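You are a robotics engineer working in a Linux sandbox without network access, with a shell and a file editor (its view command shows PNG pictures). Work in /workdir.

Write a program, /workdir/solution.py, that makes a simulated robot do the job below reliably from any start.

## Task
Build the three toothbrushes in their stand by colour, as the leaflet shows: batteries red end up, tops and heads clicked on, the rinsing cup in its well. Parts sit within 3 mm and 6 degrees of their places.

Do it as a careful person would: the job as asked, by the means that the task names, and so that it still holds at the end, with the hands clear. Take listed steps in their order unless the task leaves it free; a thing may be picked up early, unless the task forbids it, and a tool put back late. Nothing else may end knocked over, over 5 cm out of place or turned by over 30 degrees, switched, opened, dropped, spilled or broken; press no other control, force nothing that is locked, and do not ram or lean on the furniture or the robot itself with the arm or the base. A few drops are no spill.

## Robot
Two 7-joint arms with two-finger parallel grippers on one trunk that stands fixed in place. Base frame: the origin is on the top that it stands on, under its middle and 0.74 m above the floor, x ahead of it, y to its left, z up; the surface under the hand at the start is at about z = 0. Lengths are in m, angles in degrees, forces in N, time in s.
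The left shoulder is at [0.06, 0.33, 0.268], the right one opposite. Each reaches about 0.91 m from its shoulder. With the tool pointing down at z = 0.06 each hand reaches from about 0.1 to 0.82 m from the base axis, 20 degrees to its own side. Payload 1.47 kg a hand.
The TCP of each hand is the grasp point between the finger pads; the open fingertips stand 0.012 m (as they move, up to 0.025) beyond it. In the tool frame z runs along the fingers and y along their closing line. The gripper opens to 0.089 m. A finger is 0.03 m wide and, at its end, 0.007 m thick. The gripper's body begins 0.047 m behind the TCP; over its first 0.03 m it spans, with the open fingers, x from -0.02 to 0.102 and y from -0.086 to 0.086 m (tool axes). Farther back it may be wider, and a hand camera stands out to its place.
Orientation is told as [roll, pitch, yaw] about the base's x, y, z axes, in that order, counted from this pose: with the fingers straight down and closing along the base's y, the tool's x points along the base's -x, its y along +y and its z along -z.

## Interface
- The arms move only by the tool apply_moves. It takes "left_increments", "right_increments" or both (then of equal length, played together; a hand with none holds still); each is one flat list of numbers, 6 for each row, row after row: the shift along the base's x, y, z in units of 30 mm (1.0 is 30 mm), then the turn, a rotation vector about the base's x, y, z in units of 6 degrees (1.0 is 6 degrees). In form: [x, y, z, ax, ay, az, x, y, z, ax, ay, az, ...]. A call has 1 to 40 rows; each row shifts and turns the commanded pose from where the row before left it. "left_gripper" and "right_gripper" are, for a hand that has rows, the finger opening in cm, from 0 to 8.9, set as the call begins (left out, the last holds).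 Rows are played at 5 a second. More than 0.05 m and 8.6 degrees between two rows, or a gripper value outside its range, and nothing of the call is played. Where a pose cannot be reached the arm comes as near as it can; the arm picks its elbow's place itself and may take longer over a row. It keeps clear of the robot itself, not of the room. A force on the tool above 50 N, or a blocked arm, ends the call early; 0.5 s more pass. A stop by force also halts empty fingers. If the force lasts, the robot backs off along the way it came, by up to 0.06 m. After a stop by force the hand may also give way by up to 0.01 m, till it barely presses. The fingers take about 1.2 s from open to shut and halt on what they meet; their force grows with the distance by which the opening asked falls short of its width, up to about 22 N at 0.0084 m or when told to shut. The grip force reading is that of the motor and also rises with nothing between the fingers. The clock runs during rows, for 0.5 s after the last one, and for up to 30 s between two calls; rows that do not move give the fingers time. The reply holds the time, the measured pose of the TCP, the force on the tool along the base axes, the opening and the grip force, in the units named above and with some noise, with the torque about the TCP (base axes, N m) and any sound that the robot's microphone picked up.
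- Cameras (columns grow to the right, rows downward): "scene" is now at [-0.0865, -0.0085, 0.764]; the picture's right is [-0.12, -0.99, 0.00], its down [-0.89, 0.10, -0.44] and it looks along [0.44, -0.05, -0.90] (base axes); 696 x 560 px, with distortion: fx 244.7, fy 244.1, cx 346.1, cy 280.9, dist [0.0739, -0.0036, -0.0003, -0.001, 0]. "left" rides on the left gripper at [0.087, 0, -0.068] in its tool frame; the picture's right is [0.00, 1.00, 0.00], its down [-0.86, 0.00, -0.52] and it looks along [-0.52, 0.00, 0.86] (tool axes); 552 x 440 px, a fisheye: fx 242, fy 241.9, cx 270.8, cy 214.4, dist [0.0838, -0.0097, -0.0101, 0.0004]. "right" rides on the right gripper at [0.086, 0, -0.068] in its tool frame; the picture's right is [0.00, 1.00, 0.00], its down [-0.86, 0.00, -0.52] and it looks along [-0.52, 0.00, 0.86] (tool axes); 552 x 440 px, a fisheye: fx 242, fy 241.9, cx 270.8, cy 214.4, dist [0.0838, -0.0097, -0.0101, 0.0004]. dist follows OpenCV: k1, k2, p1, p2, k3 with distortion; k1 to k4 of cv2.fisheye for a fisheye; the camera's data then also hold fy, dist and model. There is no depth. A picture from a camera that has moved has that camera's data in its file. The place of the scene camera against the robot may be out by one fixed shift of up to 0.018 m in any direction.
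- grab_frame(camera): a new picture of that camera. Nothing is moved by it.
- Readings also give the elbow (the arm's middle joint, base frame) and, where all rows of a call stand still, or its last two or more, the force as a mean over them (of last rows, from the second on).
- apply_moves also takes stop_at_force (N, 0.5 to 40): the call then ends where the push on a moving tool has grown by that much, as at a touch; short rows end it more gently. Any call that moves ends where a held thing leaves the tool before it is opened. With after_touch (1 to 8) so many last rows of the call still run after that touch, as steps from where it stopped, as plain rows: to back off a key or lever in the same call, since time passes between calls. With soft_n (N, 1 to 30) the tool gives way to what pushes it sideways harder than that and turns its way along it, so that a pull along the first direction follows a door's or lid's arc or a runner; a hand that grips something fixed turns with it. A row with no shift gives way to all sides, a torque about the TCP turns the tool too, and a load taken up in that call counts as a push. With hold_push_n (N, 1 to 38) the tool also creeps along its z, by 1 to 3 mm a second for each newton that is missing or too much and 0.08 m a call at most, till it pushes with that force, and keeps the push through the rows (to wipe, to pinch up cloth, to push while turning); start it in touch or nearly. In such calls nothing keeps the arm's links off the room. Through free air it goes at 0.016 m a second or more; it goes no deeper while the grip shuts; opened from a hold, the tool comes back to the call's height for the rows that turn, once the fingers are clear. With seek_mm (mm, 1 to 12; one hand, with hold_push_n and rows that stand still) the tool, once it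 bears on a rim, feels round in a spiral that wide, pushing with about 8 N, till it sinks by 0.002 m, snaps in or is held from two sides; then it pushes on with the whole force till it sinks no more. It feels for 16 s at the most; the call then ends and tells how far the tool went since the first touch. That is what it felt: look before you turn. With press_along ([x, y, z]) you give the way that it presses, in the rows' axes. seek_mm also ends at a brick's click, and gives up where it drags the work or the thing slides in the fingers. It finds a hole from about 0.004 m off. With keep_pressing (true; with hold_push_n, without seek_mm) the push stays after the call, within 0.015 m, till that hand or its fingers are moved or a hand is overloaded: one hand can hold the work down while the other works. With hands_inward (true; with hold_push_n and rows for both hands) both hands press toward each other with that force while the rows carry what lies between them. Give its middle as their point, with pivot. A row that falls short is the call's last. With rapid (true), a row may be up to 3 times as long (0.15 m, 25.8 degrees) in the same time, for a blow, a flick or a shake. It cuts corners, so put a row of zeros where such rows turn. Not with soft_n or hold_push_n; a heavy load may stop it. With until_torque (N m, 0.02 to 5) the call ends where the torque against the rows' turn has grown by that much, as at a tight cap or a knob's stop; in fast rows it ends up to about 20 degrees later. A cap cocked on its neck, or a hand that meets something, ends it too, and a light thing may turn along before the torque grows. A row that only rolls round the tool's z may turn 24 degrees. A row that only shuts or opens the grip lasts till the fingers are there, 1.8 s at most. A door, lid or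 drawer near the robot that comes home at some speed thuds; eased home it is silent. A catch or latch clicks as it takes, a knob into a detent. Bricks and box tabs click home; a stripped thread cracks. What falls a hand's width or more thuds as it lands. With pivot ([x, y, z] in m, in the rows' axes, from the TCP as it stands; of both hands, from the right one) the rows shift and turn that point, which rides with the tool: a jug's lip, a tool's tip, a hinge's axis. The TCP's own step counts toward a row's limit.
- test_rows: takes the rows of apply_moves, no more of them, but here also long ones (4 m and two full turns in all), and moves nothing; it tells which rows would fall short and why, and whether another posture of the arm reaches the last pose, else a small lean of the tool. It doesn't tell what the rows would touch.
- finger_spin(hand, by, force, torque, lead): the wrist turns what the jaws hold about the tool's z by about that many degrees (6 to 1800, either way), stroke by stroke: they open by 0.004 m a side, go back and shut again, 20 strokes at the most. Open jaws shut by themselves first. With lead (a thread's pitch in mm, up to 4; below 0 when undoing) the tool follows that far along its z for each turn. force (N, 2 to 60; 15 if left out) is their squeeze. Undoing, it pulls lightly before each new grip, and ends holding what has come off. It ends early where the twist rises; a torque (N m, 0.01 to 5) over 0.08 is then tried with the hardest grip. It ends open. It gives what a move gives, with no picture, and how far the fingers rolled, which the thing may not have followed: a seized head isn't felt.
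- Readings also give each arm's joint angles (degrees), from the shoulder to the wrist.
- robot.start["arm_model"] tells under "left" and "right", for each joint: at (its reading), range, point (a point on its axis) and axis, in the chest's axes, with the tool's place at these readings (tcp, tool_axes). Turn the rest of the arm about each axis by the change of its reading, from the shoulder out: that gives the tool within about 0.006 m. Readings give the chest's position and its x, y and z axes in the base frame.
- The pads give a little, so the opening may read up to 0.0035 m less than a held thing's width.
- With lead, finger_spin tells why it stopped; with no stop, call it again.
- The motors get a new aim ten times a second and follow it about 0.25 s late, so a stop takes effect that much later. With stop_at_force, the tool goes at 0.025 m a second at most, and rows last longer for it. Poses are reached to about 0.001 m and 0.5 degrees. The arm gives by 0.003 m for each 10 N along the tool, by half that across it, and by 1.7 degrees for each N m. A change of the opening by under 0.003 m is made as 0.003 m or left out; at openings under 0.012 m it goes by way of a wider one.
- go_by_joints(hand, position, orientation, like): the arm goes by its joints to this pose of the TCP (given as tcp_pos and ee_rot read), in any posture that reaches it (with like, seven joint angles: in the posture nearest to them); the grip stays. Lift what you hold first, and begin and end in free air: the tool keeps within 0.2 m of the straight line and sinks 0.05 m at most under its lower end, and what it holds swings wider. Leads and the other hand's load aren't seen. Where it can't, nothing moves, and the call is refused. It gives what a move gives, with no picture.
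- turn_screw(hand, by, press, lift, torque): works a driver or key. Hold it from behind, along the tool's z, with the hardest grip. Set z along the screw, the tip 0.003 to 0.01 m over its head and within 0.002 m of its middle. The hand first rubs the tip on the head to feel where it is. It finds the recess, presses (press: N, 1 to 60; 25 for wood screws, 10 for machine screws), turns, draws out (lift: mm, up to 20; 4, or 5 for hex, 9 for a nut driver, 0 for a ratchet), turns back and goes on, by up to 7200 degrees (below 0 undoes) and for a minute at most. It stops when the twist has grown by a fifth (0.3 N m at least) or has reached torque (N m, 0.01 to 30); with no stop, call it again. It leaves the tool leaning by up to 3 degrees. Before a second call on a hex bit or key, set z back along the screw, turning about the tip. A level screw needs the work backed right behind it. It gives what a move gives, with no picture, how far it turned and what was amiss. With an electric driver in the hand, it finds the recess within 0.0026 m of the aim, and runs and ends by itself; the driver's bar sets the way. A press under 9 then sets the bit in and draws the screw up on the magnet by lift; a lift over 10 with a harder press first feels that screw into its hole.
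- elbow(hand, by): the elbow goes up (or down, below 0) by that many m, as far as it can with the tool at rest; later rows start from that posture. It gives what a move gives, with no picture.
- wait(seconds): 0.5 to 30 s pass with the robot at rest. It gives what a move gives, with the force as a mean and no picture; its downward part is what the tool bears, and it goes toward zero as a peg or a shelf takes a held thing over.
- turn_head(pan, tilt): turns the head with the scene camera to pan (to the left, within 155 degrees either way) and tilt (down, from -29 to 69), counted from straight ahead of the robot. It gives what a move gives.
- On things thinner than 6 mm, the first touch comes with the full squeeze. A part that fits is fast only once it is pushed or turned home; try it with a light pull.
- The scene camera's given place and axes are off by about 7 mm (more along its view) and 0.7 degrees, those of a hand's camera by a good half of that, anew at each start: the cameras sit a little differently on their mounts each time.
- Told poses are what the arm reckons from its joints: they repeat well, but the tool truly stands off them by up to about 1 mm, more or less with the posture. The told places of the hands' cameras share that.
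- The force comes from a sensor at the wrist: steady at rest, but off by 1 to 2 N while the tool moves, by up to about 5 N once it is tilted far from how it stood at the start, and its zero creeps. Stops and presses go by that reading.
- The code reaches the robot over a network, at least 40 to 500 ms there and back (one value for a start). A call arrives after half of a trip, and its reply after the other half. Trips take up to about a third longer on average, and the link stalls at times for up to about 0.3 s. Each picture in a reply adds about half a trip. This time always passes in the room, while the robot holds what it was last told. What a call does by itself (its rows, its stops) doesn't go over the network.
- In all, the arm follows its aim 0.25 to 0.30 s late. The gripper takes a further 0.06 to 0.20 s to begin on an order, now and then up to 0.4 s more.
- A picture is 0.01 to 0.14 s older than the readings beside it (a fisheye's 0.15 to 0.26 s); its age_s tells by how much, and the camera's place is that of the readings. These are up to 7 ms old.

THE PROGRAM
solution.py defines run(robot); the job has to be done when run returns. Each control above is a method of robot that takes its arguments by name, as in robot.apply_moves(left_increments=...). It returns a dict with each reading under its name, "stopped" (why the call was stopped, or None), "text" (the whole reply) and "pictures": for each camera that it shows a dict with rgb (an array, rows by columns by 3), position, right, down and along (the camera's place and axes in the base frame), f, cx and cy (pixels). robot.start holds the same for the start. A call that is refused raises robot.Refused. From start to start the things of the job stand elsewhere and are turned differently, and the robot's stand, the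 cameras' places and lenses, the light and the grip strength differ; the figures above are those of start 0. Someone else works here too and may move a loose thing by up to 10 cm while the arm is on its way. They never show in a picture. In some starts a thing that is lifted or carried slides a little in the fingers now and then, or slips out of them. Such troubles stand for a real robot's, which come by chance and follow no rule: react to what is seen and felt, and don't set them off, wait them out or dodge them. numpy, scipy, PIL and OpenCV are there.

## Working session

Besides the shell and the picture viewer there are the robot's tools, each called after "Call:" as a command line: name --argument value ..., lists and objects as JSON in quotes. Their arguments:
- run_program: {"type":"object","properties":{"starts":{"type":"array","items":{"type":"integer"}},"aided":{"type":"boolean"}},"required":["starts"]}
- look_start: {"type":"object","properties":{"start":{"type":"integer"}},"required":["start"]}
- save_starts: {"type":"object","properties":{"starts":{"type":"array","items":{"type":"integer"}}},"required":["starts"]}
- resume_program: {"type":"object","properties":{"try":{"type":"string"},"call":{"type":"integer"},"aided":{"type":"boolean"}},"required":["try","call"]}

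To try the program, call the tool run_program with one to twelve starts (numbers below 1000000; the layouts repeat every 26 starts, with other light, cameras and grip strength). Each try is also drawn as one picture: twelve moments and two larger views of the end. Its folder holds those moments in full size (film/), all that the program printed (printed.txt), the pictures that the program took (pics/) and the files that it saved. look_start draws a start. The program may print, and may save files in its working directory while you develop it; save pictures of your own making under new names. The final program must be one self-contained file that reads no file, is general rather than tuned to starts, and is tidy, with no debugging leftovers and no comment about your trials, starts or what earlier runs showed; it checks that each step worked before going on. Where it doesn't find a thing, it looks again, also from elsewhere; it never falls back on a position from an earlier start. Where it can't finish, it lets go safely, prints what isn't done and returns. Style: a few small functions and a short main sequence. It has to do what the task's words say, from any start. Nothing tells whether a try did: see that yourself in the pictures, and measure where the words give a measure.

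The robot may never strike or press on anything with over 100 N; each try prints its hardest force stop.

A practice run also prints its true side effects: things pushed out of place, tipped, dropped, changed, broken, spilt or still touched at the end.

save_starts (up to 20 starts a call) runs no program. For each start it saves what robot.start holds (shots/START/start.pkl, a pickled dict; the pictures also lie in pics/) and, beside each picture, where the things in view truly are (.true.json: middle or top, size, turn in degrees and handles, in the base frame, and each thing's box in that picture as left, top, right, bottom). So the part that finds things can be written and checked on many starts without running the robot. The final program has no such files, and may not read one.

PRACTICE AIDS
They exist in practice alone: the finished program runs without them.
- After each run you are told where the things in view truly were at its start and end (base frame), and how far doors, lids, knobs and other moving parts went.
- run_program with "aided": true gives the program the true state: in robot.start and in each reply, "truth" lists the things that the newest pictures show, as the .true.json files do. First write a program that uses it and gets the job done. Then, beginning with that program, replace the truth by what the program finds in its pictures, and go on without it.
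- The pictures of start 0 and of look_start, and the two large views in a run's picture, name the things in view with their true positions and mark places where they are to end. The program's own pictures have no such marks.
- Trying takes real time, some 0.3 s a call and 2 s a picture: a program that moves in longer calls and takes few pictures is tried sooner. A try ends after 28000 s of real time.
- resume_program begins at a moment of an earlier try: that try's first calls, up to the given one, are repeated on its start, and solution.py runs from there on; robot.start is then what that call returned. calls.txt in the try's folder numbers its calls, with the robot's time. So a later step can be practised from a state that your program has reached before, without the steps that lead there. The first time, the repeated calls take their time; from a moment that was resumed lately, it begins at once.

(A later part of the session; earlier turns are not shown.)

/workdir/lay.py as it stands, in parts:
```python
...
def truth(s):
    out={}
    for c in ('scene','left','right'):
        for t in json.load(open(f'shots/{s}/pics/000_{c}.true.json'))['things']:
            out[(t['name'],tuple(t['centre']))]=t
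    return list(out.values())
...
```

```bash
cd /workdir/runs/004_start0; cd ../005_start0; cut -c1-200 printed.txt | head -95; cat > /workdir/dev/mont.py <<'E'
import sys
from PIL import Image, ImageDraw
def mont(files,cols=4,crop=None,scale=1,out='/workdir/v.png',rot=True):
    ims=[]
    for f in files:
        m=Image.open(f).convert('RGB') if isinstance(f,str) else Image.fromarray(f)
        if rot: m=m.rotate(180)
        if crop: m=m.crop(crop)
        m=m.resize((int(m.width*scale),int(m.height*scale)),Image.BICUBIC)
        if isinstance(f,str): ImageDraw.Draw(m).text((3,3),f[-22:],fill=(255,255,0))
        ims.append(m)
    w,h=max(m.width for m in ims),max(m.height for m in ims)
    W=Image.new('RGB',(w*cols,h*((len(ims)+cols-1)//cols)))
    for i,m in enumerate(ims): W.paste(m,((i%cols)*w,(i//cols)*h))
    W.save(out)
if __name__=='__main__':
    mont(sys.argv[3:],int(sys.argv[1]),None,float(sys.argv[2]))
E
python3 /workdir/dev/mont.py 4 0.8 cal00.png cal03.png cal05.png grip*.png top*.png fing3.png fing0.png head*.png cup*.png
```

```text
go right [ 0.35 -0.45  0.3 ] -> [0.3511, -0.4496, 0.3004] [0.0, 0.0, 0.0] [-0.2, 0.0, -0.5] 0.0888 0.1 None []
go left [0.23  0.045 0.13 ] -> [0.2295, 0.0446, 0.1299] [0.0, 0.0, 0.0] [0.1, 0.2, 0.0] 0.0888 0.0 None []
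    [92.9, -21.7, -34.2, 152.5, -16.5, 46.9, -107.9] [0.0931, 0.396, 0.5558] [[100.0, -300.0]]
go left [0.215 0.071 0.13 ] -> [0.2153, 0.0711, 0.13] [-0.2, 0.0, 60.1] [0.0, -0.1, 0.1] 0.0888 0.0 None []
    [79.6, -26.7, -21.4, 158.2, -13.0, 47.4, -50.7] [0.0629, 0.42, 0.552] [[160.0, -280.0]]
go left [0.185 0.071 0.13 ] -> [0.1848, 0.0712, 0.1298] [0.4, -0.2, 119.8] [0.0, 0.2, 0.0] 0.0888 0.1 None []
    [70.8, -28.6, -7.1, 160.8, -4.0, 47.9, 7.0] [0.0349, 0.4209, 0.5499] [[230.0, -220.0]]
go left [0.17  0.045 0.13 ] -> [0.1704, 0.0451, 0.1297] [0.0, 0.0, 180.0] [0.0, 0.0, -0.2] 0.0888 0.1 None []
    [62.3, -24.2, 6.8, 157.7, 3.9, 46.4, 65.8] [0.0209, 0.3911, 0.557] [[290.0, -150.0]]
go left [0.185 0.019 0.13 ] -> [0.1846, 0.0185, 0.1298] [-0.2, 0.2, -120.1] [0.1, 0.0, -0.3] 0.0888 0.1 None []
    [49.8, -18.2, 18.7, 152.0, 8.0, 45.8, 122.0] [0.0191, 0.353, 0.5621] [[350.0, -90.0]]
go left [0.185 0.019 0.25 ] -> [0.1851, 0.0194, 0.2505] [0.2, 0.0, -119.6] [0.2, -0.1, 0.0] 0.0888 0.0 None []
    [50.8, -28.5, 14.9, 139.1, 7.4, 68.6, 121.6] [-0.0109, 0.3949, 0.5502] [[360.0, -100.0]]
go left [0.185 0.071 0.25 ] -> [0.1854, 0.0699, 0.2503] [-0.2, 0.2, 119.9] [0.0, -0.2, -0.4] 0.0888 0.0 None []
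    [75.2, -38.1, -8.8, 146.0, -6.0, 71.7, 10.0] [0.0321, 0.4669, 0.5311] [[250.0, -230.0]]
go left [0.23  0.045 0.25 ] -> [0.2303, 0.0442, 0.2502] [0.0, 0.0, 0.0] [-0.2, 0.3, -0.6] 0.0888 0.1 None []
    [103.6, -35.7, -36.7, 138.6, -21.4, 72.7, -100.8] [0.1229, 0.456, 0.5301] [[120.0, -340.0]]
go left [0.3 0.1 0.2] -> [0.2997, 0.1006, 0.1997] [0.0, 0.0, 0.0] [-0.2, 0.0, -0.2] 0.0888 0.1 None []
go left [0.3 0.1 0.2] -> [0.3003, 0.0995, 0.2008] [0.0, 0.0, 0.0] [0.1, -0.2, -0.2] 0.0888 0.1 None []
go left [0.3 0.1 0.2] -> [0.2995, 0.1004, 0.1998] [0.0, 0.0, 0.0] [-0.1, -0.1, -0.4] 0.0888 0.1 None []
go left [0.3 0.1 0.2] -> [0.3007, 0.0994, 0.1999] [0.0, 0.0, 0.0] [0.1, -0.1, -0.3] 0.0888 0.1 None []
[0.3007, 0.0994, 0.1999] [0.0, 0.0, 0.0]
[0.3007, 0.0994, 0.1999] [0.0, 0.0, 0.0]
[0.3016, 0.0993, 0.1996] [0.0, 0.0, 0.0]
[0.3016, 0.0993, 0.1996] [0.0, 0.0, 0.0]
[0.3016, 0.0993, 0.1996] [0.0, 0.0, 0.0]
[0.3016, 0.0993, 0.1996] [0.0, 0.0, 0.0]
[0.3016, 0.0993, 0.1996] [0.0, 0.0, 0.0]
go left [0.343 0.182 0.15 ] -> [0.3432, 0.1828, 0.1504] [-0.1, 0.2, 30.1] [0.1, 0.2, -0.4] 0.0888 0.0 None []
go left [0.343 0.182 0.11 ] -> [0.3427, 0.182, 0.11] [-0.1, -0.3, 29.9] [0.0, 0.1, -0.1] 0.0888 0.1 None []
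    [84.0, -32.5, -58.5, 154.8, -37.2, 49.8, -94.2] [0.0909, 0.468, 0.53] [[100.0, -300.0]]
go left [0.343 0.142 0.11 ] -> [0.3428, 0.1418, 0.1094] [0.2, -0.2, 89.9] [0.2, 0.4, -0.3] 0.0888 0.0 None []
    [80.2, -19.7, -47.9, 152.0, -21.2, 43.7, -40.3] [0.087, 0.4011, 0.556] [[160.0, -230.0]]
go left [0.293 0.182 0.11 ] -> [0.294, 0.1816, 0.1109] [0.2, 0.3, -179.9] [0.0, 0.3, -0.3] 0.0888 0.1 None []
    [55.4, -30.9, -25.6, 164.1, -18.2, 45.3, 46.1] [0.016, 0.433, 0.5439] [[260.0, -190.0]]
go left [0.2551 0.3309 0.06  ] -> [0.2541, 0.3307, 0.0597] [-0.4, 0.1, -176.0] [0.1, 0.3, 0.0] 0.0888 0.0 None []
    [23.7, -48.5, -39.1, 181.0, -40.1, 47.8, 28.8] [-0.103, 0.438, 0.493] [[220.0, -150.0]]
go left [0.2002 0.3271 0.06  ] -> [0.2236, 0.3284, 0.0607] [0.0, -0.1, -176.0] [-0.1, 0.2, -0.5] 0.0888 0.0 None []
    [46.7, -115.8, -80.9, 181.4, -80.2, 115.7, 52.3] [-0.0849, 0.5601, 0.1479] [[160.0, -120.0]]
go left [0.2836 0.353  0.06  ] -> [0.2836, 0.353, 0.0595] [0.1, -0.2, 94.0] [0.2, 0.2, -0.4] 0.0888 0.2 None []
    [57.9, -95.7, -79.2, 169.4, -80.4, 97.8, -38.5] [-0.052, 0.6049, 0.249] [[130.0, -280.0]]
go left [0.2979 0.3483 0.06  ] -> [0.2982, 0.3478, 0.0602] [-0.1, -0.1, 50.1] [-0.2, 0.1, -0.4] 0.0888 0.1 None []
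    [63.0, -97.5, -79.9, 166.9, -81.9, 99.6, -80.0] [-0.0259, 0.6131, 0.2391] [[90.0, -260.0]]
go left [0.3  0.35 0.15] -> [0.3002, 0.3502, 0.1498] [-0.2, 0.0, -0.1] [-0.1, 0.1, -0.7] 0.0888 0.0 None []
go left [0.3  0.35 0.15] -> [0.3001, 0.3501, 0.1495] [-0.1, 0.2, -0.1] [0.1, 0.1, -0.4] 0.06 0.0 None []
go left [0.3  0.35 0.15] -> [0.2995, 0.3499, 0.1504] [0.4, 0.1, -0.1] [0.1, 0.3, 0.0] 0.04 0.0 None []
go left [0.3  0.35 0.15] -> [0.3004, 0.3499, 0.1506] [-0.1, 0.0, 0.4] [-0.2, 0.2, -0.1] 0.0301 0.1 None []
go left [0.3  0.35 0.15] -> [0.3004, 0.3498, 0.1494] [-0.1, 0.0, -0.1] [0.0, 0.3, -0.2] 0.02 0.1 None []
go left [0.3  0.35 0.15] -> [0.2993, 0.3499, 0.1501] [-0.1, 0.0, -0.1] [0.1, 0.3, -0.2] 0.0141 0.1 None []
go left [0.3  0.35 0.15] -> [0.3005, 0.3498, 0.15] [0.3, -0.1, -0.1] [-0.1, 0.2, -0.4] 0.0 18.0 None []
go left [0.3  0.45 0.15] -> [0.299, 0.4508, 0.1502] [-0.3, 0.0, -0.1] [0.1, 0.3, -0.2] 0.0 18.0 None []
go left [0.3   0.47  0.035] -> [0.3003, 0.4696, 0.0347] [0.2, -0.2, -0.1] [0.3, 0.0, 0.0] 0.0 17.8 None []
go left [0.3  0.47 0.  ] -> [0.3005, 0.4693, 0.0245] [0.2, -0.2, 0.0] [0.1, -0.1, 0.5] 0.0 18.0 stopped in row 8 (left hand): the force on the tool changed by as much as was asked; the commanded pose 
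t: 99.4
left_tcp_pos: [0.3005, 0.4693, 0.0245]
left_ee_rot: [0.2, -0.2, 0.0]
left_wrist_force: [0.1, -0.1, 0.5]
left_torque: [-0.01, 0.09, 0.0]
left_opening: 0.0
left_gripper_force: 18.0
left_joint an
[0.3006, 0.4693, 0.0245] [0.3, 0.3, 0.3]
go left [0.3   0.47  0.035] -> [0.2998, 0.4698, 0.0356] [-0.1, 0.2, 0.5] [0.1, 0.4, -0.3] 0.0 18.0 None []
go left [0.3   0.47  0.035] -> [0.3006, 0.4707, 0.0343] [-0.1, 0.2, 0.0] [0.0, 0.3, -0.2] 0.0141 0.0 None []
go left [0.3  0.47 0.  ] -> [0.2994, 0.4703, 0.0251] [0.0, 0.1, 0.0] [-0.2, 0.5, 0.6] 0.0141 0.0 stopped in row 7 (left hand): the force on the tool changed by as much as was asked; the commanded pose
t: 106.3
left_tcp_pos: [0.2994, 0.4703, 0.0251]
left_ee_rot: [0.0, 0.1, 0.0]
left_wrist_force: [-0.2, 0.5, 0.6]
left_torque: [-0.06, -0.01, 0.0]
left_opening: 0.0141
left_gripper_force: 0.0
left_joint
[0.2995, 0.4702, 0.0251] [-0.2, 0.5, 0.1]
go left [0.3   0.47  0.035] -> [0.3007, 0.4699, 0.0353] [0.0, 0.0, -0.1] [0.4, 0.2, -0.3] 0.0141 0.0 None []
go left [0.3   0.47  0.035] -> [0.2995, 0.47, 0.0348] [0.0, 0.0, -0.1] [0.4, 0.3, -0.3] 0.0301 0.1 None []
go left [0.3  0.47 0.  ] -> [0.2998, 0.4701, 0.0249] [0.0, 0.1, -0.1] [-0.4, 0.3, 0.5] 0.0301 0.1 stopped in row 7 (left hand): the force on the tool changed by as much as was asked; the commanded pos
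t: 113.0
left_tcp_pos: [0.2998, 0.4701, 0.0249]
left_ee_rot: [0.0, 0.1, -0.1]
left_wrist_force: [-0.4, 0.3, 0.5]
left_torque: [-0.07, -0.03, 0.0]
left_opening: 0.0301
left_gripper_force: 0.1
left_join
[0.2999, 0.4702, 0.0249] [-0.3, 0.4, 0.2]
go left [0.3   0.47  0.035] -> [0.2998, 0.4699, 0.0346] [0.1, 0.0, -0.1] [-0.1, 0.1, -0.3] 0.0301 0.2 None []
go left [0.3   0.47  0.035] -> [0.2998, 0.4702, 0.0348] [0.0, 0.0, -0.1] [-0.1, 0.1, -0.2] 0.0499 0.0 None []
go left [0.3  0.47 0.  ] -> [0.2999, 0.4698, 0.0226] [0.0, 0.1, -0.1] [-0.2, 0.2, 0.2] 0.0499 0.3 stopped in row 9 (left hand): the force on the tool changed by as much as was asked; the commanded pos
t: 120.0
left_tcp_pos: [0.2999, 0.4698, 0.0226]
left_ee_rot: [0.0, 0.1, -0.1]
left_wrist_force: [-0.2, 0.2, 0.2]
left_torque: [-0.04, 0.01, 0.0]
left_opening: 0.0499
```

View /workdir/v.png

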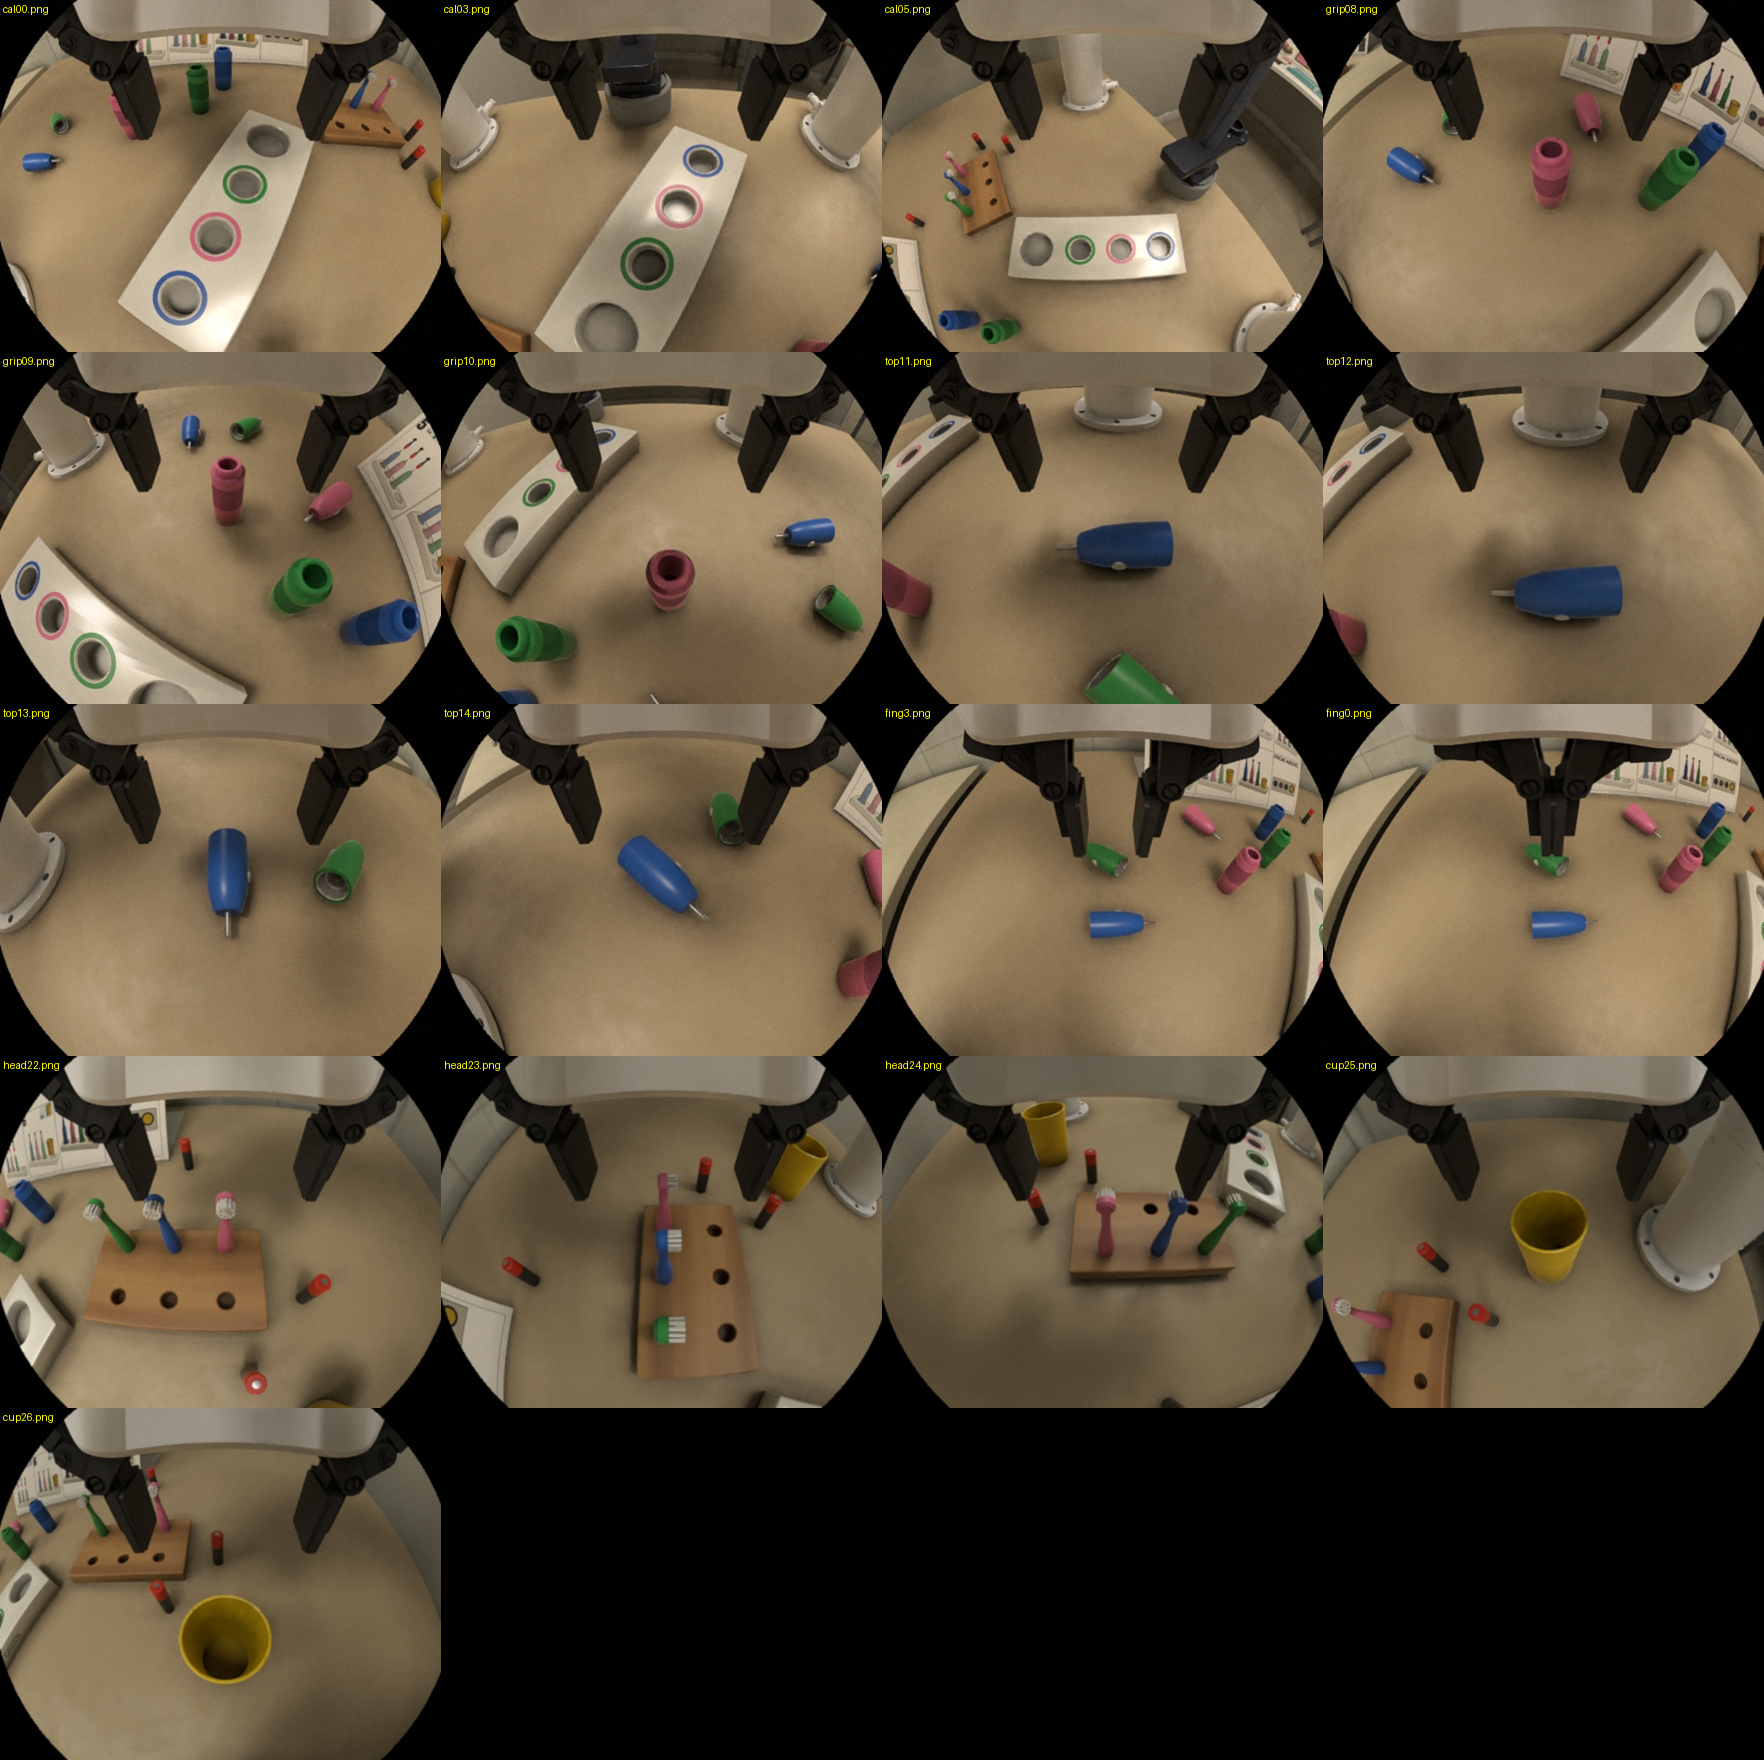

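```bash
cd /workdir; grep -m1 "stopped in row" runs/005_start0/printed.txt | cut -c100-500; python3 -c "
import sys; sys.path.insert(0,'dev')
from mont import *
mont([f'shots/{s}/pics/000_{c}.png' for s in range(26) for c in (['left'] if s%2 else ['right'])]+['shots/23/pics/000_scene.png','shots/15/pics/000_scene.png'],7,None,0.45)
import pickle,numpy as np
for s in range(0,26,3):
    d=pickle.load(open(f'shots/{s}/start.pkl','rb'))
    for h in ('left',):
        p=d['pictures'][h]; print(np.round(p['position']-d[h+'_tcp_pos'],4),p['along'],p['f'],p['cx'],p['cy'],p['dist'],p['rgb'].shape,d['pictures']['scene']['position'],d['chest position'],d['arm_model']['left']['point'][0])
"
```

```text
pped in row 8 (left hand): the force on the tool changed by as much as was asked; the commanded pose now lies on the row's line, as far along as the tool got []
[-0.0856 -0.0006  0.0676] [ 0.5164  0.0019 -0.8564] 242.0 270.8 214.4 [ 0.0838 -0.0097 -0.0101  0.0004] (440, 552, 3) [-0.0865 -0.0085  0.764 ] [-0.0, 0.0002, 0.2682] [0.06, 0.33, 0.0]
[-0.0851  0.0004  0.0671] [ 0.5186  0.0011 -0.8551] 242.0 270.8 214.4 [ 0.0838 -0.0097 -0.0101  0.0004] (440, 552, 3) [-0.0835  0.0225  0.7688] [0.0002, -0.0001, 0.2681] [0.06, 0.33, 0.0]
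[-0.0856  0.0011  0.067 ] [ 0.517   0.0017 -0.856 ] 242.0 270.8 214.4 [ 0.0838 -0.0097 -0.0101  0.0004] (440, 552, 3) [-0.0817  0.0144  0.7688] [-0.0001, -0.0002, 0.2681] [0.06, 0.33, 0.0]
[-0.0833 -0.0009  0.0639] [ 5.172e-01  1.000e-04 -8.558e-01] 242.0 270.8 214.4 [ 0.0838 -0.0097 -0.0101  0.0004] (440, 552, 3) [-0.0783 -0.0032  0.7709] [0.0001, -0.0002, 0.2681] [0.06, 0.33, 0.0]
[-0.0872  0.0017  0.0672] [ 0.5171 -0.0012 -0.8559] 242.0 270.8 214.4 [ 0.0838 -0.0097 -0.0101  0.0004] (440, 552, 3) [-0.0827 -0.014   0.7678] [-0.0001, 0.0, 0.268] [0.06, 0.33, 0.0]
[-0.0868 -0.0013  0.0674] [ 5.159e-01 -6.000e-04 -8.566e-01] 242.0 270.8 214.4 [ 0.0838 -0.0097 -0.0101  0.0004] (440, 552, 3) [-0.0853  0.0196  0.7667] [0.0, -0.0001, 0.268] [0.06, 0.33, 0.0]
[-0.0866  0.0011  0.0674] [ 5.165e-01  6.000e-04 -8.563e-01] 242.0 270.8 214.4 [ 0.0838 -0.0097 -0.0101  0.0004] (440, 552, 3) [-0.0818 -0.0008  0.7675] [0.0001, 0.0, 0.2679] [0.06, 0.33, 0.0]
[-0.0849  0.0003  0.067 ] [ 0.5174 -0.0021 -0.8558] 242.0 270.8 214.4 [ 0.0838 -0.0097 -0.0101  0.0004] (440, 552, 3) [-0.082  -0.0023  0.7674] [-0.0, 0.0001, 0.2679] [0.06, 0.33, 0.0]
[-0.0852  0.0001  0.0674] [ 5.171e-01  1.000e-04 -8.559e-01] 242.0 270.8 214.4 [ 0.0838 -0.0097 -0.0101  0.0004] (440, 552, 3) [-0.0812  0.0054  0.7682] [0.0, 0.0001, 0.2681] [0.06, 0.33, 0.0]
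```

View /workdir/v.png

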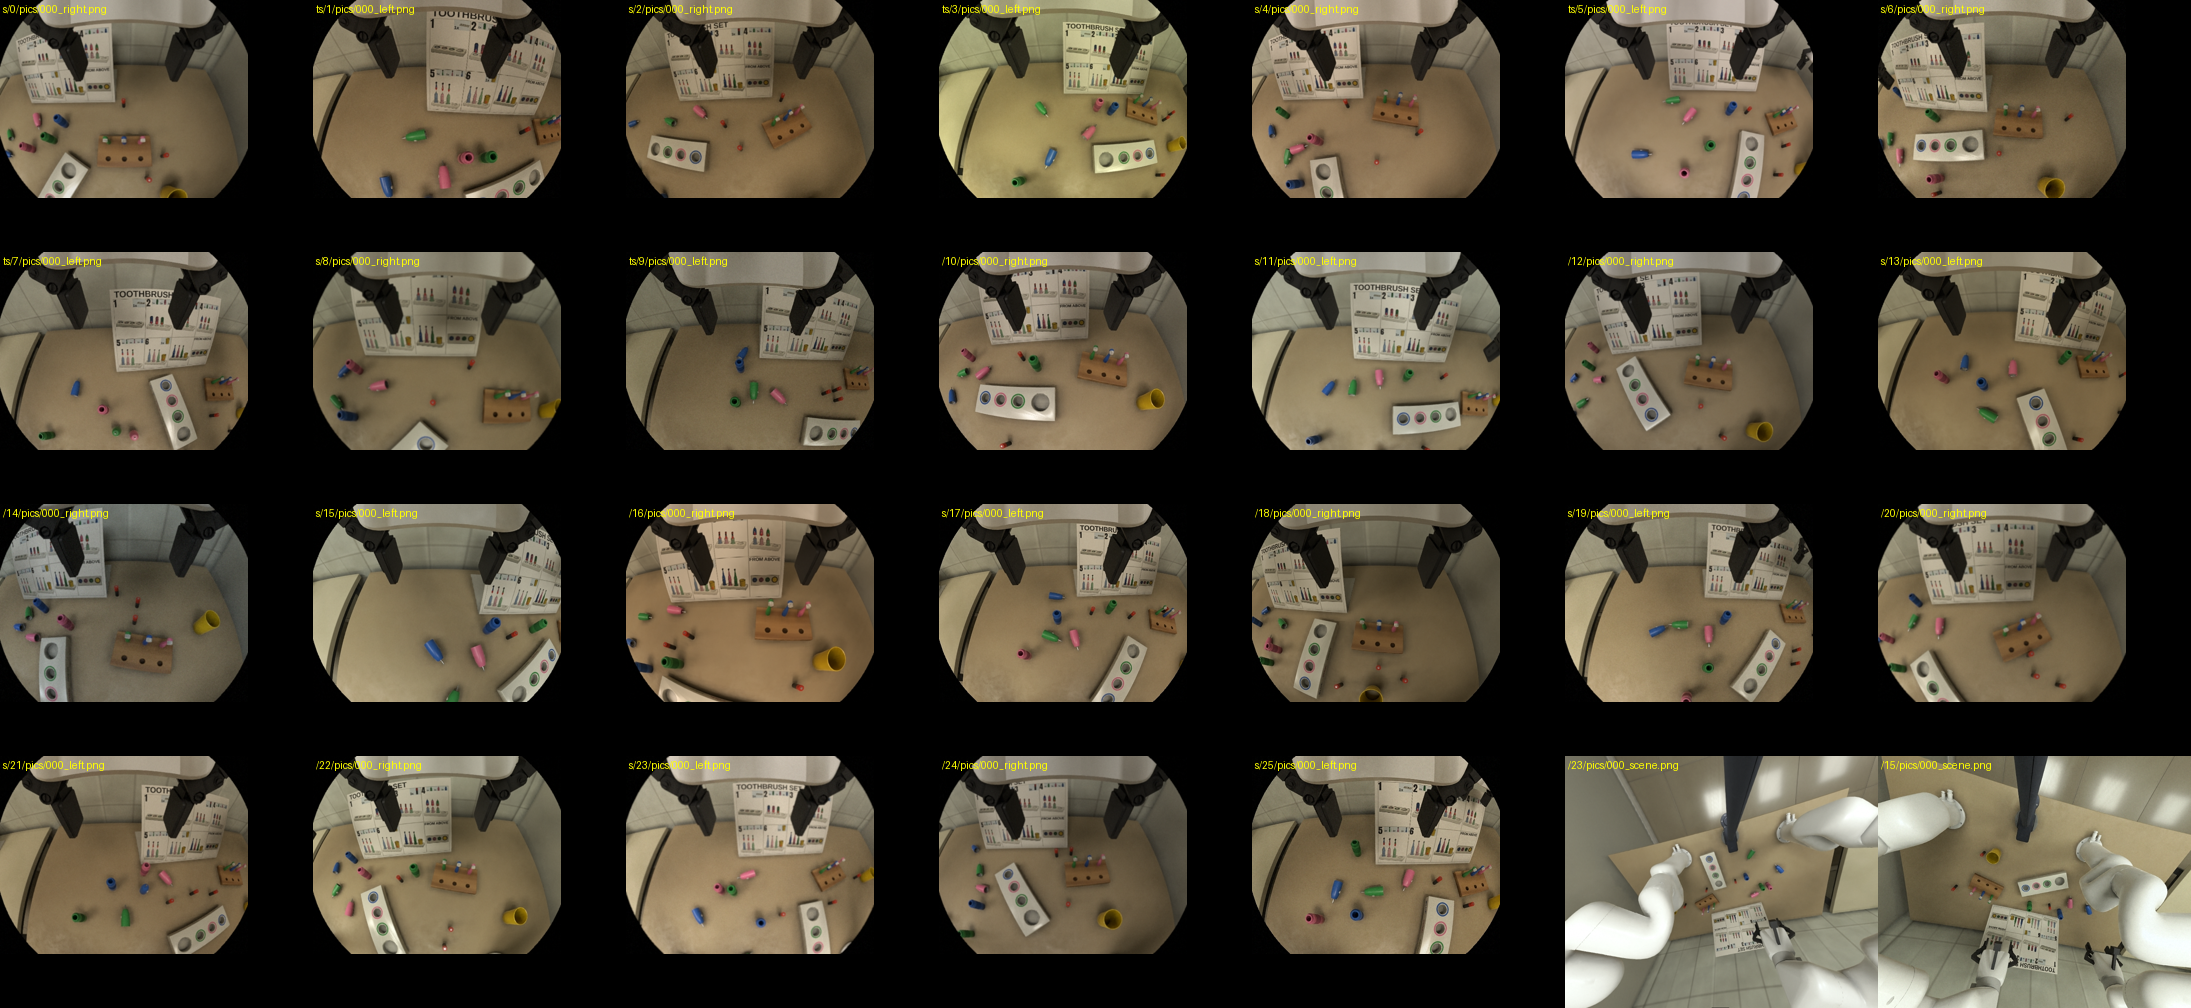

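```bash
cd /workdir; cat > dev/col.py <<'E'
import sys; sys.path.insert(0,'/workdir')
import numpy as np,cv2,pickle,collections
from lay import truth
from PIL import Image
np.set_printoptions(suppress=True,linewidth=200,precision=3)
def proj(p,P):
    q=(np.atleast_2d(P)-p['position'])@np.array([p['right'],p['down'],p['along']]).T
    r=np.hypot(q[:,0],q[:,1]); t=np.arctan2(r,q[:,2]); k=p['dist']
    td=t*(1+k[0]*t**2+k[1]*t**4+k[2]*t**6+k[3]*t**8)
    return np.c_[p['f']*td*q[:,0]/r+p['cx'],p['fy']*td*q[:,1]/r+p['cy']]
if __name__=='__main__':
  S=collections.defaultdict(list); tiles=[]
  for s in range(26):
    d=pickle.load(open(f'/workdir/shots/{s}/start.pkl','rb'))
    for h in('left','right'):
        p=d['pictures'][h]; im=p['rgb'].astype(float)
        tab=np.median(im[20:170,150:400].reshape(-1,3),0)
        body=np.median(im[415:435,220:330].reshape(-1,3),0)
        g=im.sum(2)<0.5*tab.sum()*0.6
        n,lab,st,c=cv2.connectedComponentsWithStats(g[240:330,100:450].astype(np.uint8))
        tips=[(int(a[0]+100+a[2]),int(a[1]+240)) for a in st[1:] if a[4]>800]
        if h=='left': print(s,tab,tab/tab[1],body/body[1],tips,p['position']-d[h+'_tcp_pos'])
        w=im/tab*np.array([150,128,95])
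        for t in truth(s):
            u=proj(p,np.array(t['centre'])+([0,0,0.018] if t['name']=='battery' else [0,0,0]))[0]
            if 30<u[0]<520 and 10<u[1]<250: S[t['name']].append(w[int(u[1]+.5),int(u[0]+.5)])
        tiles.append(np.clip(w,0,255).astype(np.uint8))
  for k,v in S.items():
    hsv=cv2.cvtColor(np.array([v],np.float32)/255,cv2.COLOR_RGB2HSV)[0]; hsv[:,0]=(hsv[:,0]+90)%360-90
    print(k,len(v),*[np.percentile(hsv[:,i],[5,25,50,75,95]) for i in range(3)])
E
python3 dev/col.py
```

```text
0 [153. 129.  94.] [1.186 1.    0.729] [1.088 1.    0.885] [(180, 264), (412, 266)] [-0.086 -0.001  0.068]
1 [126. 103.  72.] [1.223 1.    0.699] [1.134 1.    0.791] [(178, 265), (424, 267)] [-0.085 -0.001  0.067]
2 [141. 120.  85.] [1.175 1.    0.708] [1.062 1.    0.834] [(180, 261), (429, 262)] [-0.086  0.002  0.067]
3 [160. 144.  93.] [1.111 1.    0.646] [1.019 1.    0.77 ] [(172, 264), (412, 266)] [-0.085  0.     0.067]
4 [143. 119.  87.] [1.202 1.    0.731] [1.081 1.    0.87 ] [(436, 260), (185, 262)] [-0.086 -0.002  0.067]
5 [152. 130. 101.] [1.169 1.    0.777] [1.069 1.    0.937] [(185, 264), (412, 264)] [-0.086  0.002  0.068]
6 [147. 130.  97.] [1.131 1.    0.746] [1.024 1.    0.904] [(425, 259), (176, 260)] [-0.086  0.001  0.067]
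7 [135. 115.  85.] [1.174 1.    0.739] [1.085 1.    0.86 ] [(177, 268), (418, 268)] [-0.087 -0.001  0.067]
8 [133. 114.  80.] [1.167 1.    0.702] [1.059 1.    0.838] [(425, 261), (190, 262)] [-0.085  0.     0.068]
9 [114.  98.  70.] [1.163 1.    0.714] [1.05  1.    0.876] [(188, 255), (426, 255)] [-0.083 -0.001  0.064]
10 [142. 130. 104.] [1.092 1.    0.8  ] [1.    1.    0.961] [(169, 254), (426, 254)] [-0.085  0.001  0.067]
11 [146. 131. 101.] [1.115 1.    0.771] [1.019 1.    0.916] [(183, 267), (418, 267)] [-0.088  0.     0.067]
12 [142. 123.  96.] [1.154 1.    0.78 ] [1.045 1.    0.93 ] [(183, 253), (450, 253)] [-0.087  0.002  0.067]
13 [125. 106.  74.] [1.179 1.    0.698] [1.068 1.    0.835] [(177, 254), (427, 255)] [-0.087 -0.001  0.067]
14 [150. 134. 107.] [1.119 1.    0.799] [1.017 1.    0.96 ] [(188, 261), (420, 260)] [-0.087 -0.002  0.067]
15 [129. 113.  87.] [1.142 1.    0.77 ] [1.021 1.    0.888] [(182, 261), (415, 263)] [-0.087 -0.001  0.067]
16 [144. 122.  89.] [1.18 1.   0.73] [1.075 1.    0.899] [(186, 259), (424, 260)] [-0.085 -0.     0.067]
17 [136. 115.  84.] [1.183 1.    0.73 ] [1.063 1.    0.867] [(186, 261), (427, 260)] [-0.088  0.     0.068]
18 [124. 107.  79.] [1.159 1.    0.738] [1.095 1.    0.789] [(176, 265), (426, 267)] [-0.087  0.001  0.067]
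19 [134. 114.  83.] [1.175 1.    0.728] [1.057 1.    0.887] [(187, 265), (434, 265)] [-0.088 -0.001  0.068]
20 [133. 119.  90.] [1.118 1.    0.756] [1.013 1.    0.915] [(182, 255), (429, 257)] [-0.087  0.001  0.068]
21 [127. 105.  75.] [1.21  1.    0.714] [1.07 1.   0.88] [(188, 258), (433, 258)] [-0.085  0.     0.067]
22 [154. 132.  95.] [1.167 1.    0.72 ] [1.057 1.    0.874] [(179, 253), (448, 252)] [-0.088 -0.001  0.068]
23 [163. 140. 105.] [1.164 1.    0.75 ] [1.056 1.    0.901] [(184, 263), (412, 263)] [-0.088 -0.001  0.067]
24 [132. 117.  92.] [1.128 1.    0.786] [1.015 1.    0.932] [(420, 261), (187, 262)] [-0.085  0.     0.067]
25 [134. 114.  82.] [1.175 1.    0.719] [1.062 1.    0.861] [(184, 259), (416, 259)] [-0.085  0.     0.067]
blue brush grip 37 [214.55  216.037 217.104 218.519 223.172] [0.473 0.579 0.618 0.661 0.907] [0.119 0.22  0.258 0.4   0.474]
pink brush grip 33 [-10.936  -9.592  -7.207  -5.486  -2.518] [0.449 0.508 0.522 0.537 0.726] [0.056 0.387 0.482 0.584 0.677]
green brush grip 40 [100.381 110.475 114.745 118.951 125.338] [0.487 0.535 0.558 0.58  0.652] [0.18  0.23  0.302 0.346 0.418]
battery 108 [ 6.75   7.971  9.297 14.471 33.751] [0.3   0.602 0.722 0.792 0.876] [0.376 0.49  0.552 0.602 0.654]
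blue motor top 39 [215.989 216.763 217.693 219.43  221.09 ] [0.41  0.502 0.621 0.664 0.688] [0.367 0.46  0.494 0.595 0.646]
pink motor top 47 [-13.168 -11.395 -10.194  -9.388  -6.855] [0.398 0.442 0.468 0.49  0.5  ] [0.61  0.705 0.796 0.821 0.865]
green motor top 43 [115.111 118.7   120.847 123.7   125.   ] [0.349 0.411 0.498 0.551 0.569] [0.34  0.453 0.479 0.546 0.605]
toothbrush stand 41 [ 23.1    42.315  48.879  79.575 109.482] [0.137 0.165 0.187 0.294 0.445] [0.346 0.493 0.673 0.783 0.878]
blue brush head 43 [-18.279  41.653 220.093 224.578 247.096] [0.081 0.244 0.325 0.501 0.651] [0.258 0.294 0.343 0.409 0.617]
pink brush head 37 [-8.977 -6.353  0.296 12.209 29.504] [0.238 0.404 0.482 0.499 0.518] [0.456 0.489 0.582 0.643 0.78 ]
green brush head 47 [ 37.759  65.801  89.217 106.65  115.26 ] [0.212 0.383 0.5   0.549 0.575] [0.269 0.314 0.362 0.428 0.601]
parts block 43 [29.386 30.518 30.856 31.347 32.593] [0.521 0.559 0.581 0.59  0.612] [0.457 0.5   0.524 0.554 0.608]
rinsing cup 16 [39.137 43.021 44.166 44.716 46.232] [0.554 0.884 0.904 0.934 0.97 ] [0.218 0.338 0.579 0.645 0.747]
leaflet 1 [40.607 40.607 40.607 40.607 40.607] [0.199 0.199 0.199 0.199 0.199] [0.758 0.758 0.758 0.758 0.758]
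```

```bash
cd /workdir; cat > dev/vis0.py <<'E'
import numpy as np, cv2, pickle
from scipy.spatial.transform import Rotation as Rot
from scipy.optimize import least_squares
np.set_printoptions(suppress=True,linewidth=200,precision=4)
HUES={'blue':(195,250,.2),'green':(72,160,.22),'pink':(325,364,.27),'red':(356,378,.58),'yellow':(37,58,.66)}
class View:
    def __init__(s,pic,white=None):
        s.pic=pic; s.told=np.array(pic['position'],float)
        s.axes0=Rot.from_matrix(np.array([pic['right'],pic['down'],pic['along']]).T).as_matrix()
        im=pic['rgb'].astype(np.float32)
        if white is None: white=np.median(im[20:170,150:400].reshape(-1,3),0)
        s.rgb=(im/white*np.array([150,128,95])/255).astype(np.float32)
        s.hsv=cv2.cvtColor(cv2.GaussianBlur(s.rgb,(0,0),.7),cv2.COLOR_RGB2HSV)
        s.mount(np.zeros(6)); s.m={}
    def mount(s,e):
        s.pos=s.told+s.axes0@e[:3]; s.axes=s.axes0@Rot.from_rotvec(e[3:]).as_matrix()
    def mask(s,c):
        if c not in s.m:
            lo,hi,sat=HUES[c]; h,sa,v=cv2.split(s.hsv)
            s.m[c]=(((h-lo)%360<hi-lo)&(sa>sat)&(sa*v>.03)).astype(np.float32)
        return s.m[c]
    def cam(s,P): return (P-s.pos)@s.axes
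    def pix(s,X):
        p=s.pic; r=np.hypot(X[...,0],X[...,1])+1e-12; t=np.arctan2(r,X[...,2]); k=p['dist']; t2=t*t
        g=t*(1+t2*(k[0]+t2*(k[1]+t2*(k[2]+t2*k[3]))))/r
        return np.stack([p['f']*g*X[...,0]+p['cx'],p['fy']*g*X[...,1]+p['cy']],-1)
    def rays(s,uv):
        p=s.pic; d=(np.asarray(uv,float)-[p['cx'],p['cy']])/[p['f'],p['fy']]; r=np.linalg.norm(d,axis=-1)+1e-12
        t=np.linspace(0,1.45,600); k=p['dist']; td=t*(1+k[0]*t**2+k[1]*t**4+k[2]*t**6+k[3]*t**8)
        t=np.interp(r,td,t)
        return np.concatenate([d*(np.sin(t)/r)[...,None],np.cos(t)[...,None]],-1)@s.axes.T
    def on_plane(s,uv,z):
        d=s.rays(uv); return s.pos+d*((z-s.pos[2])/d[...,2])[...,None]
def sample(img,uv):
    return cv2.remap(img,uv.astype(np.float32),None,cv2.INTER_LINEAR)
def lathe(profile,n=48):
    a=np.linspace(0,2*np.pi,n,endpoint=False)
    return np.concatenate([np.c_[r*np.cos(a),r*np.sin(a),np.full(n,z)] for z,r in profile])/1000
def unit(v): return v/np.linalg.norm(v,axis=-1,keepdims=True)
def outline(view,shape,p,R,gap=2.):
    X=[view.cam(q@R.T+p) for q,_ in shape]
    w=unit(np.concatenate(X).mean(0)); u=unit(np.cross([0.01,1,0],w)); B=np.array([u,np.cross(w,u),w]).T
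    flat=lambda x:(x@B)[:,:2]/(x@B)[:,2:]*view.pic['f']
    hulls=[cv2.convexHull(flat(x).astype(np.float32),returnPoints=False)[:,0] for x in X]
    polys=[flat(x)[h] for x,h in zip(X,hulls)]
    P=[];N=[]
    for i,((q,sign),x,h,poly) in enumerate(zip(shape,X,hulls,polys)):
        nx=np.roll(h,-1); L=np.linalg.norm(np.roll(poly,-1,0)-poly,axis=1); cum=np.r_[0,np.cumsum(L)]
        t=np.linspace(0,cum[-1],int(np.clip(cum[-1]/gap,12,120)),endpoint=False); j=np.searchsorted(cum,t,'right')-1; w_=((t-cum[j])/L[j])[:,None]
        pts=q[h[j]]*(1-w_)+q[nx[j]]*w_; xc=x[h[j]]*(1-w_)+x[nx[j]]*w_
        n=-unit(np.cross(x[h[j]],x[nx[j]]))*sign
        keep=np.ones(len(t),bool); out=flat(unit(xc)+n*.5/view.pic['f'])
        for k,o in enumerate(polys):
            if k!=i and sign>0 and shape[k][1]>0:
                e=np.roll(o,-1,0)-o; d=out[:,None]-o
                keep&=((e[:,0]*d[...,1]-e[:,1]*d[...,0])<0).any(1)
        P.append(pts[keep]);N.append(n[keep])
    return np.concatenate(P),np.concatenate(N)
def edges(view,colour,shape,p,R,reach):
    P,N=outline(view,shape,p,R)
    D=unit(view.cam(P@R.T+p)); f=view.pic['f']
    t=np.arange(-reach-2.5,reach+2.6,.5)
    uv=view.pix(D[:,None]+N[:,None]*t[:,None]/f)
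    m=sample(view.mask(colour),uv)>.5; rgb=sample(view.rgb,uv)
    step=m[:,:-1]&~m[:,1:]; mid=(t[1:]+t[:-1])/2
    cost=np.where(step&(abs(mid)<=reach),abs(mid),np.inf); j=cost.argmin(1); ok=np.isfinite(cost.min(1))
    rows=np.arange(len(P))[:,None]; win=np.clip(j[:,None]+np.arange(-4,5),0,len(mid)-1)
    d=np.diff(rgb,axis=1)[rows,win]
    g=np.maximum((d*unit(d.sum(1)+1e-9)[:,None]).sum(2),0)**2+1e-12
    off=(g*mid[win]).sum(1)/g.sum(1)
    return P[ok],unit(N-D*off[:,None]/f)[ok],len(P)
def draw(view,items,scale=3):
    im=cv2.resize(np.clip(view.rgb*255,0,255).astype(np.uint8),None,fx=scale,fy=scale,interpolation=cv2.INTER_CUBIC); U=[]
    for shape,p,R in items:
        P,N=outline(view,shape,p,R); uv=(view.pix(view.cam(P@R.T+p))+.5)*scale-.5; U.append(uv)
        for u in uv: cv2.circle(im,(int(round(u[0])),int(round(u[1]))),1,(255,255,255),-1)
    U=np.concatenate(U); a=np.maximum(U.min(0)-40,0).astype(int); b=(U.max(0)+40).astype(int)
    return im[a[1]:b[1],a[0]:b[0]]
def load(f,white=None):
    r=pickle.load(open(f,'rb')); return View(list(r['pictures'].values())[0],white)
def Rz(d): return Rot.from_euler('z',d,degrees=True).as_matrix()
E
cat > dev/cal0.py <<'E'
from vis0 import *
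from mont import mont
import glob
D='/workdir/runs/005_start0/'
fs=sorted(glob.glob(D+'cal*.pkl'))
st=pickle.load(open('/workdir/shots/0/start.pkl','rb'))
W={h:np.median(st['pictures'][h]['rgb'][20:170,150:400].reshape(-1,3),0) for h in('left','right')}
MOUNT={}
for h,ff in(('left',fs[:8]),('right',fs[8:])):
    V=[load(f,W[h]) for f in ff]
    print([np.round(np.median(v.pic['rgb'][415:435,220:330].reshape(-1,3),0)) for v in V])
    x=np.r_[np.zeros(6),.217,.034,-28,-.096,-.038,.02,23,19]
    for it,reach in enumerate((10,8,5,3,2,2)):
        ring=[(lathe([(30,x[12])]),1),(lathe([(30,x[13])]),-1)]
        if it<2: ring=ring[:1]
        obs=[]
        for v in V:
            v.mount(x[:6])
            for i,c in enumerate(('blue','pink','green')):
                R=Rz(x[8]); P,N,n=edges(v,c,ring,np.r_[x[6:8],0]+R[:,0]*x[9+i],R,reach)
                obs.append((v,i,unit(P*[1,1,0]),np.hypot(P[:,0],P[:,1])>(x[12]+x[13])/2000,N))
        def res(x,split=False):
            out=[];R=Rz(x[8])
            for v,i,u,outer,N in obs:
                v.mount(x[:6]); P=u*np.where(outer,x[12],x[13])[:,None]/1000+[x[9+i],0,.03]
                out.append((unit(v.cam(P@R.T+np.r_[x[6:8],0]))*N).sum(1)*242)
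            if split: return out
            return np.concatenate(out+[[(x[6]-.217)*1e3,(x[13]-19)*(1e3 if it<2 else 0)]])
        x=least_squares(res,x,loss='soft_l1',f_scale=.5,x_scale='jac').x
        print(h,x,np.std(res(x)),len(res(x)))
    print(np.round([np.std(r) for r in res(x,True)],2))
    MOUNT[h]=x[:6]
    R=Rz(x[8])
pickle.dump((W,MOUNT),open('/workdir/dev/m0.pkl','wb'))
mont([draw(v,[(ring,np.r_[x[6:8],0]+R[:,0]*x[9+i],R) for i in range(3)],2) for v in V[:6]],3,rot=False)
E
cd dev; python3 cal0.py
```

```text
[array([154., 141., 123.]), array([134., 121., 102.]), array([117., 104.,  84.]), array([131., 116.,  96.]), array([125., 111.,  92.]), array([136., 123., 101.]), array([115., 103.,  84.]), array([156., 144., 128.])]
left [ -0.0007  -0.0027   0.0002  -0.0052   0.0298  -0.0437   0.217    0.0398 -24.9877  -0.0941  -0.0342   0.0257  21.9049  19.    ] 0.6092463762896082 1675
left [ -0.0014  -0.0026   0.0012  -0.0035   0.0361  -0.0545   0.217    0.04   -24.2674  -0.0937  -0.0341   0.0256  22.1726  19.    ] 0.18077033748288898 1694
left [ -0.0018  -0.0026   0.0011  -0.0036   0.0401  -0.0606   0.217    0.0401 -23.8353  -0.0937  -0.034    0.0256  22.1892  18.0433] 0.49756727888079066 3204
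left [ -0.0017  -0.0026   0.0013  -0.0035   0.039   -0.059    0.217    0.0401 -23.9453  -0.0937  -0.034    0.0256  22.17    18.0289] 0.5022625198787989 3126
left [ -0.0018  -0.0026   0.0012  -0.0035   0.0395  -0.0597   0.217    0.0401 -23.8945  -0.0937  -0.034    0.0256  22.1718  18.0311] 0.5028519107508252 3123
left [ -0.0018  -0.0026   0.0012  -0.0035   0.0397  -0.06     0.217    0.0401 -23.8801  -0.0937  -0.034    0.0256  22.1714  18.0306] 0.5030008901797329 3123
[0.12 0.59 0.27 0.14 0.46 0.13 0.37 0.42 0.14 0.23 0.35 0.22 0.27 0.63 0.75  nan 0.83 0.58 0.8  0.56 0.7  0.55 0.69 0.44]
[array([150., 143., 127.]), array([145., 138., 124.]), array([146., 138., 119.]), array([122., 113.,  96.]), array([123., 114.,  96.]), array([133., 127., 113.]), array([155., 149., 135.])]
right [  0.0044   0.0002   0.0002  -0.0044  -0.0368   0.0675   0.217    0.0376 -32.3621  -0.0953  -0.0354   0.0245  21.9709  19.    ] 0.3597841582111053 1434
right [  0.0024   0.0001   0.0006  -0.0039  -0.0195   0.0403   0.217    0.0382 -30.5216  -0.0948  -0.0351   0.0247  22.1725  19.    ] 0.1504132639092766 1372
right [ -0.0008   0.       0.0009  -0.0035   0.0097  -0.0077   0.217    0.0393 -27.3072  -0.0942  -0.0346   0.0251  22.1368  18.1338] 0.4456592329100574 2578
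right [ -0.0009   0.       0.0009  -0.0035   0.0111  -0.0098   0.217    0.0393 -27.1692  -0.0942  -0.0346   0.0251  22.1332  18.1257] 0.4549296173924475 2523
right [ -0.0007   0.       0.0009  -0.0035   0.009   -0.0064   0.217    0.0393 -27.4003  -0.0943  -0.0346   0.0251  22.1399  18.1252] 0.4576883164564019 2505
right [ -0.0007   0.       0.0009  -0.0035   0.0092  -0.0068   0.217    0.0393 -27.3703  -0.0942  -0.0346   0.0251  22.1379  18.1229] 0.457591063978394 2504
[0.1  0.28 0.2  0.16 0.41 0.46 0.17 0.45 0.46 0.18 0.29 0.41  nan 0.97 0.59 0.97 0.6  0.64 0.57 0.63 0.46]
numpy/_core/_methods.py:222: RuntimeWarning: Degrees of freedom <= 0 for slice
  ret = _var(a, axis=axis, dtype=dtype, out=out, ddof=ddof,
numpy/_core/_methods.py:180: RuntimeWarning: invalid value encountered in divide
  arrmean = um.true_divide(arrmean, div, out=arrmean,
numpy/_core/_methods.py:214: RuntimeWarning: invalid value encountered in scalar divide
  ret = ret.dtype.type(ret / rcount)
```

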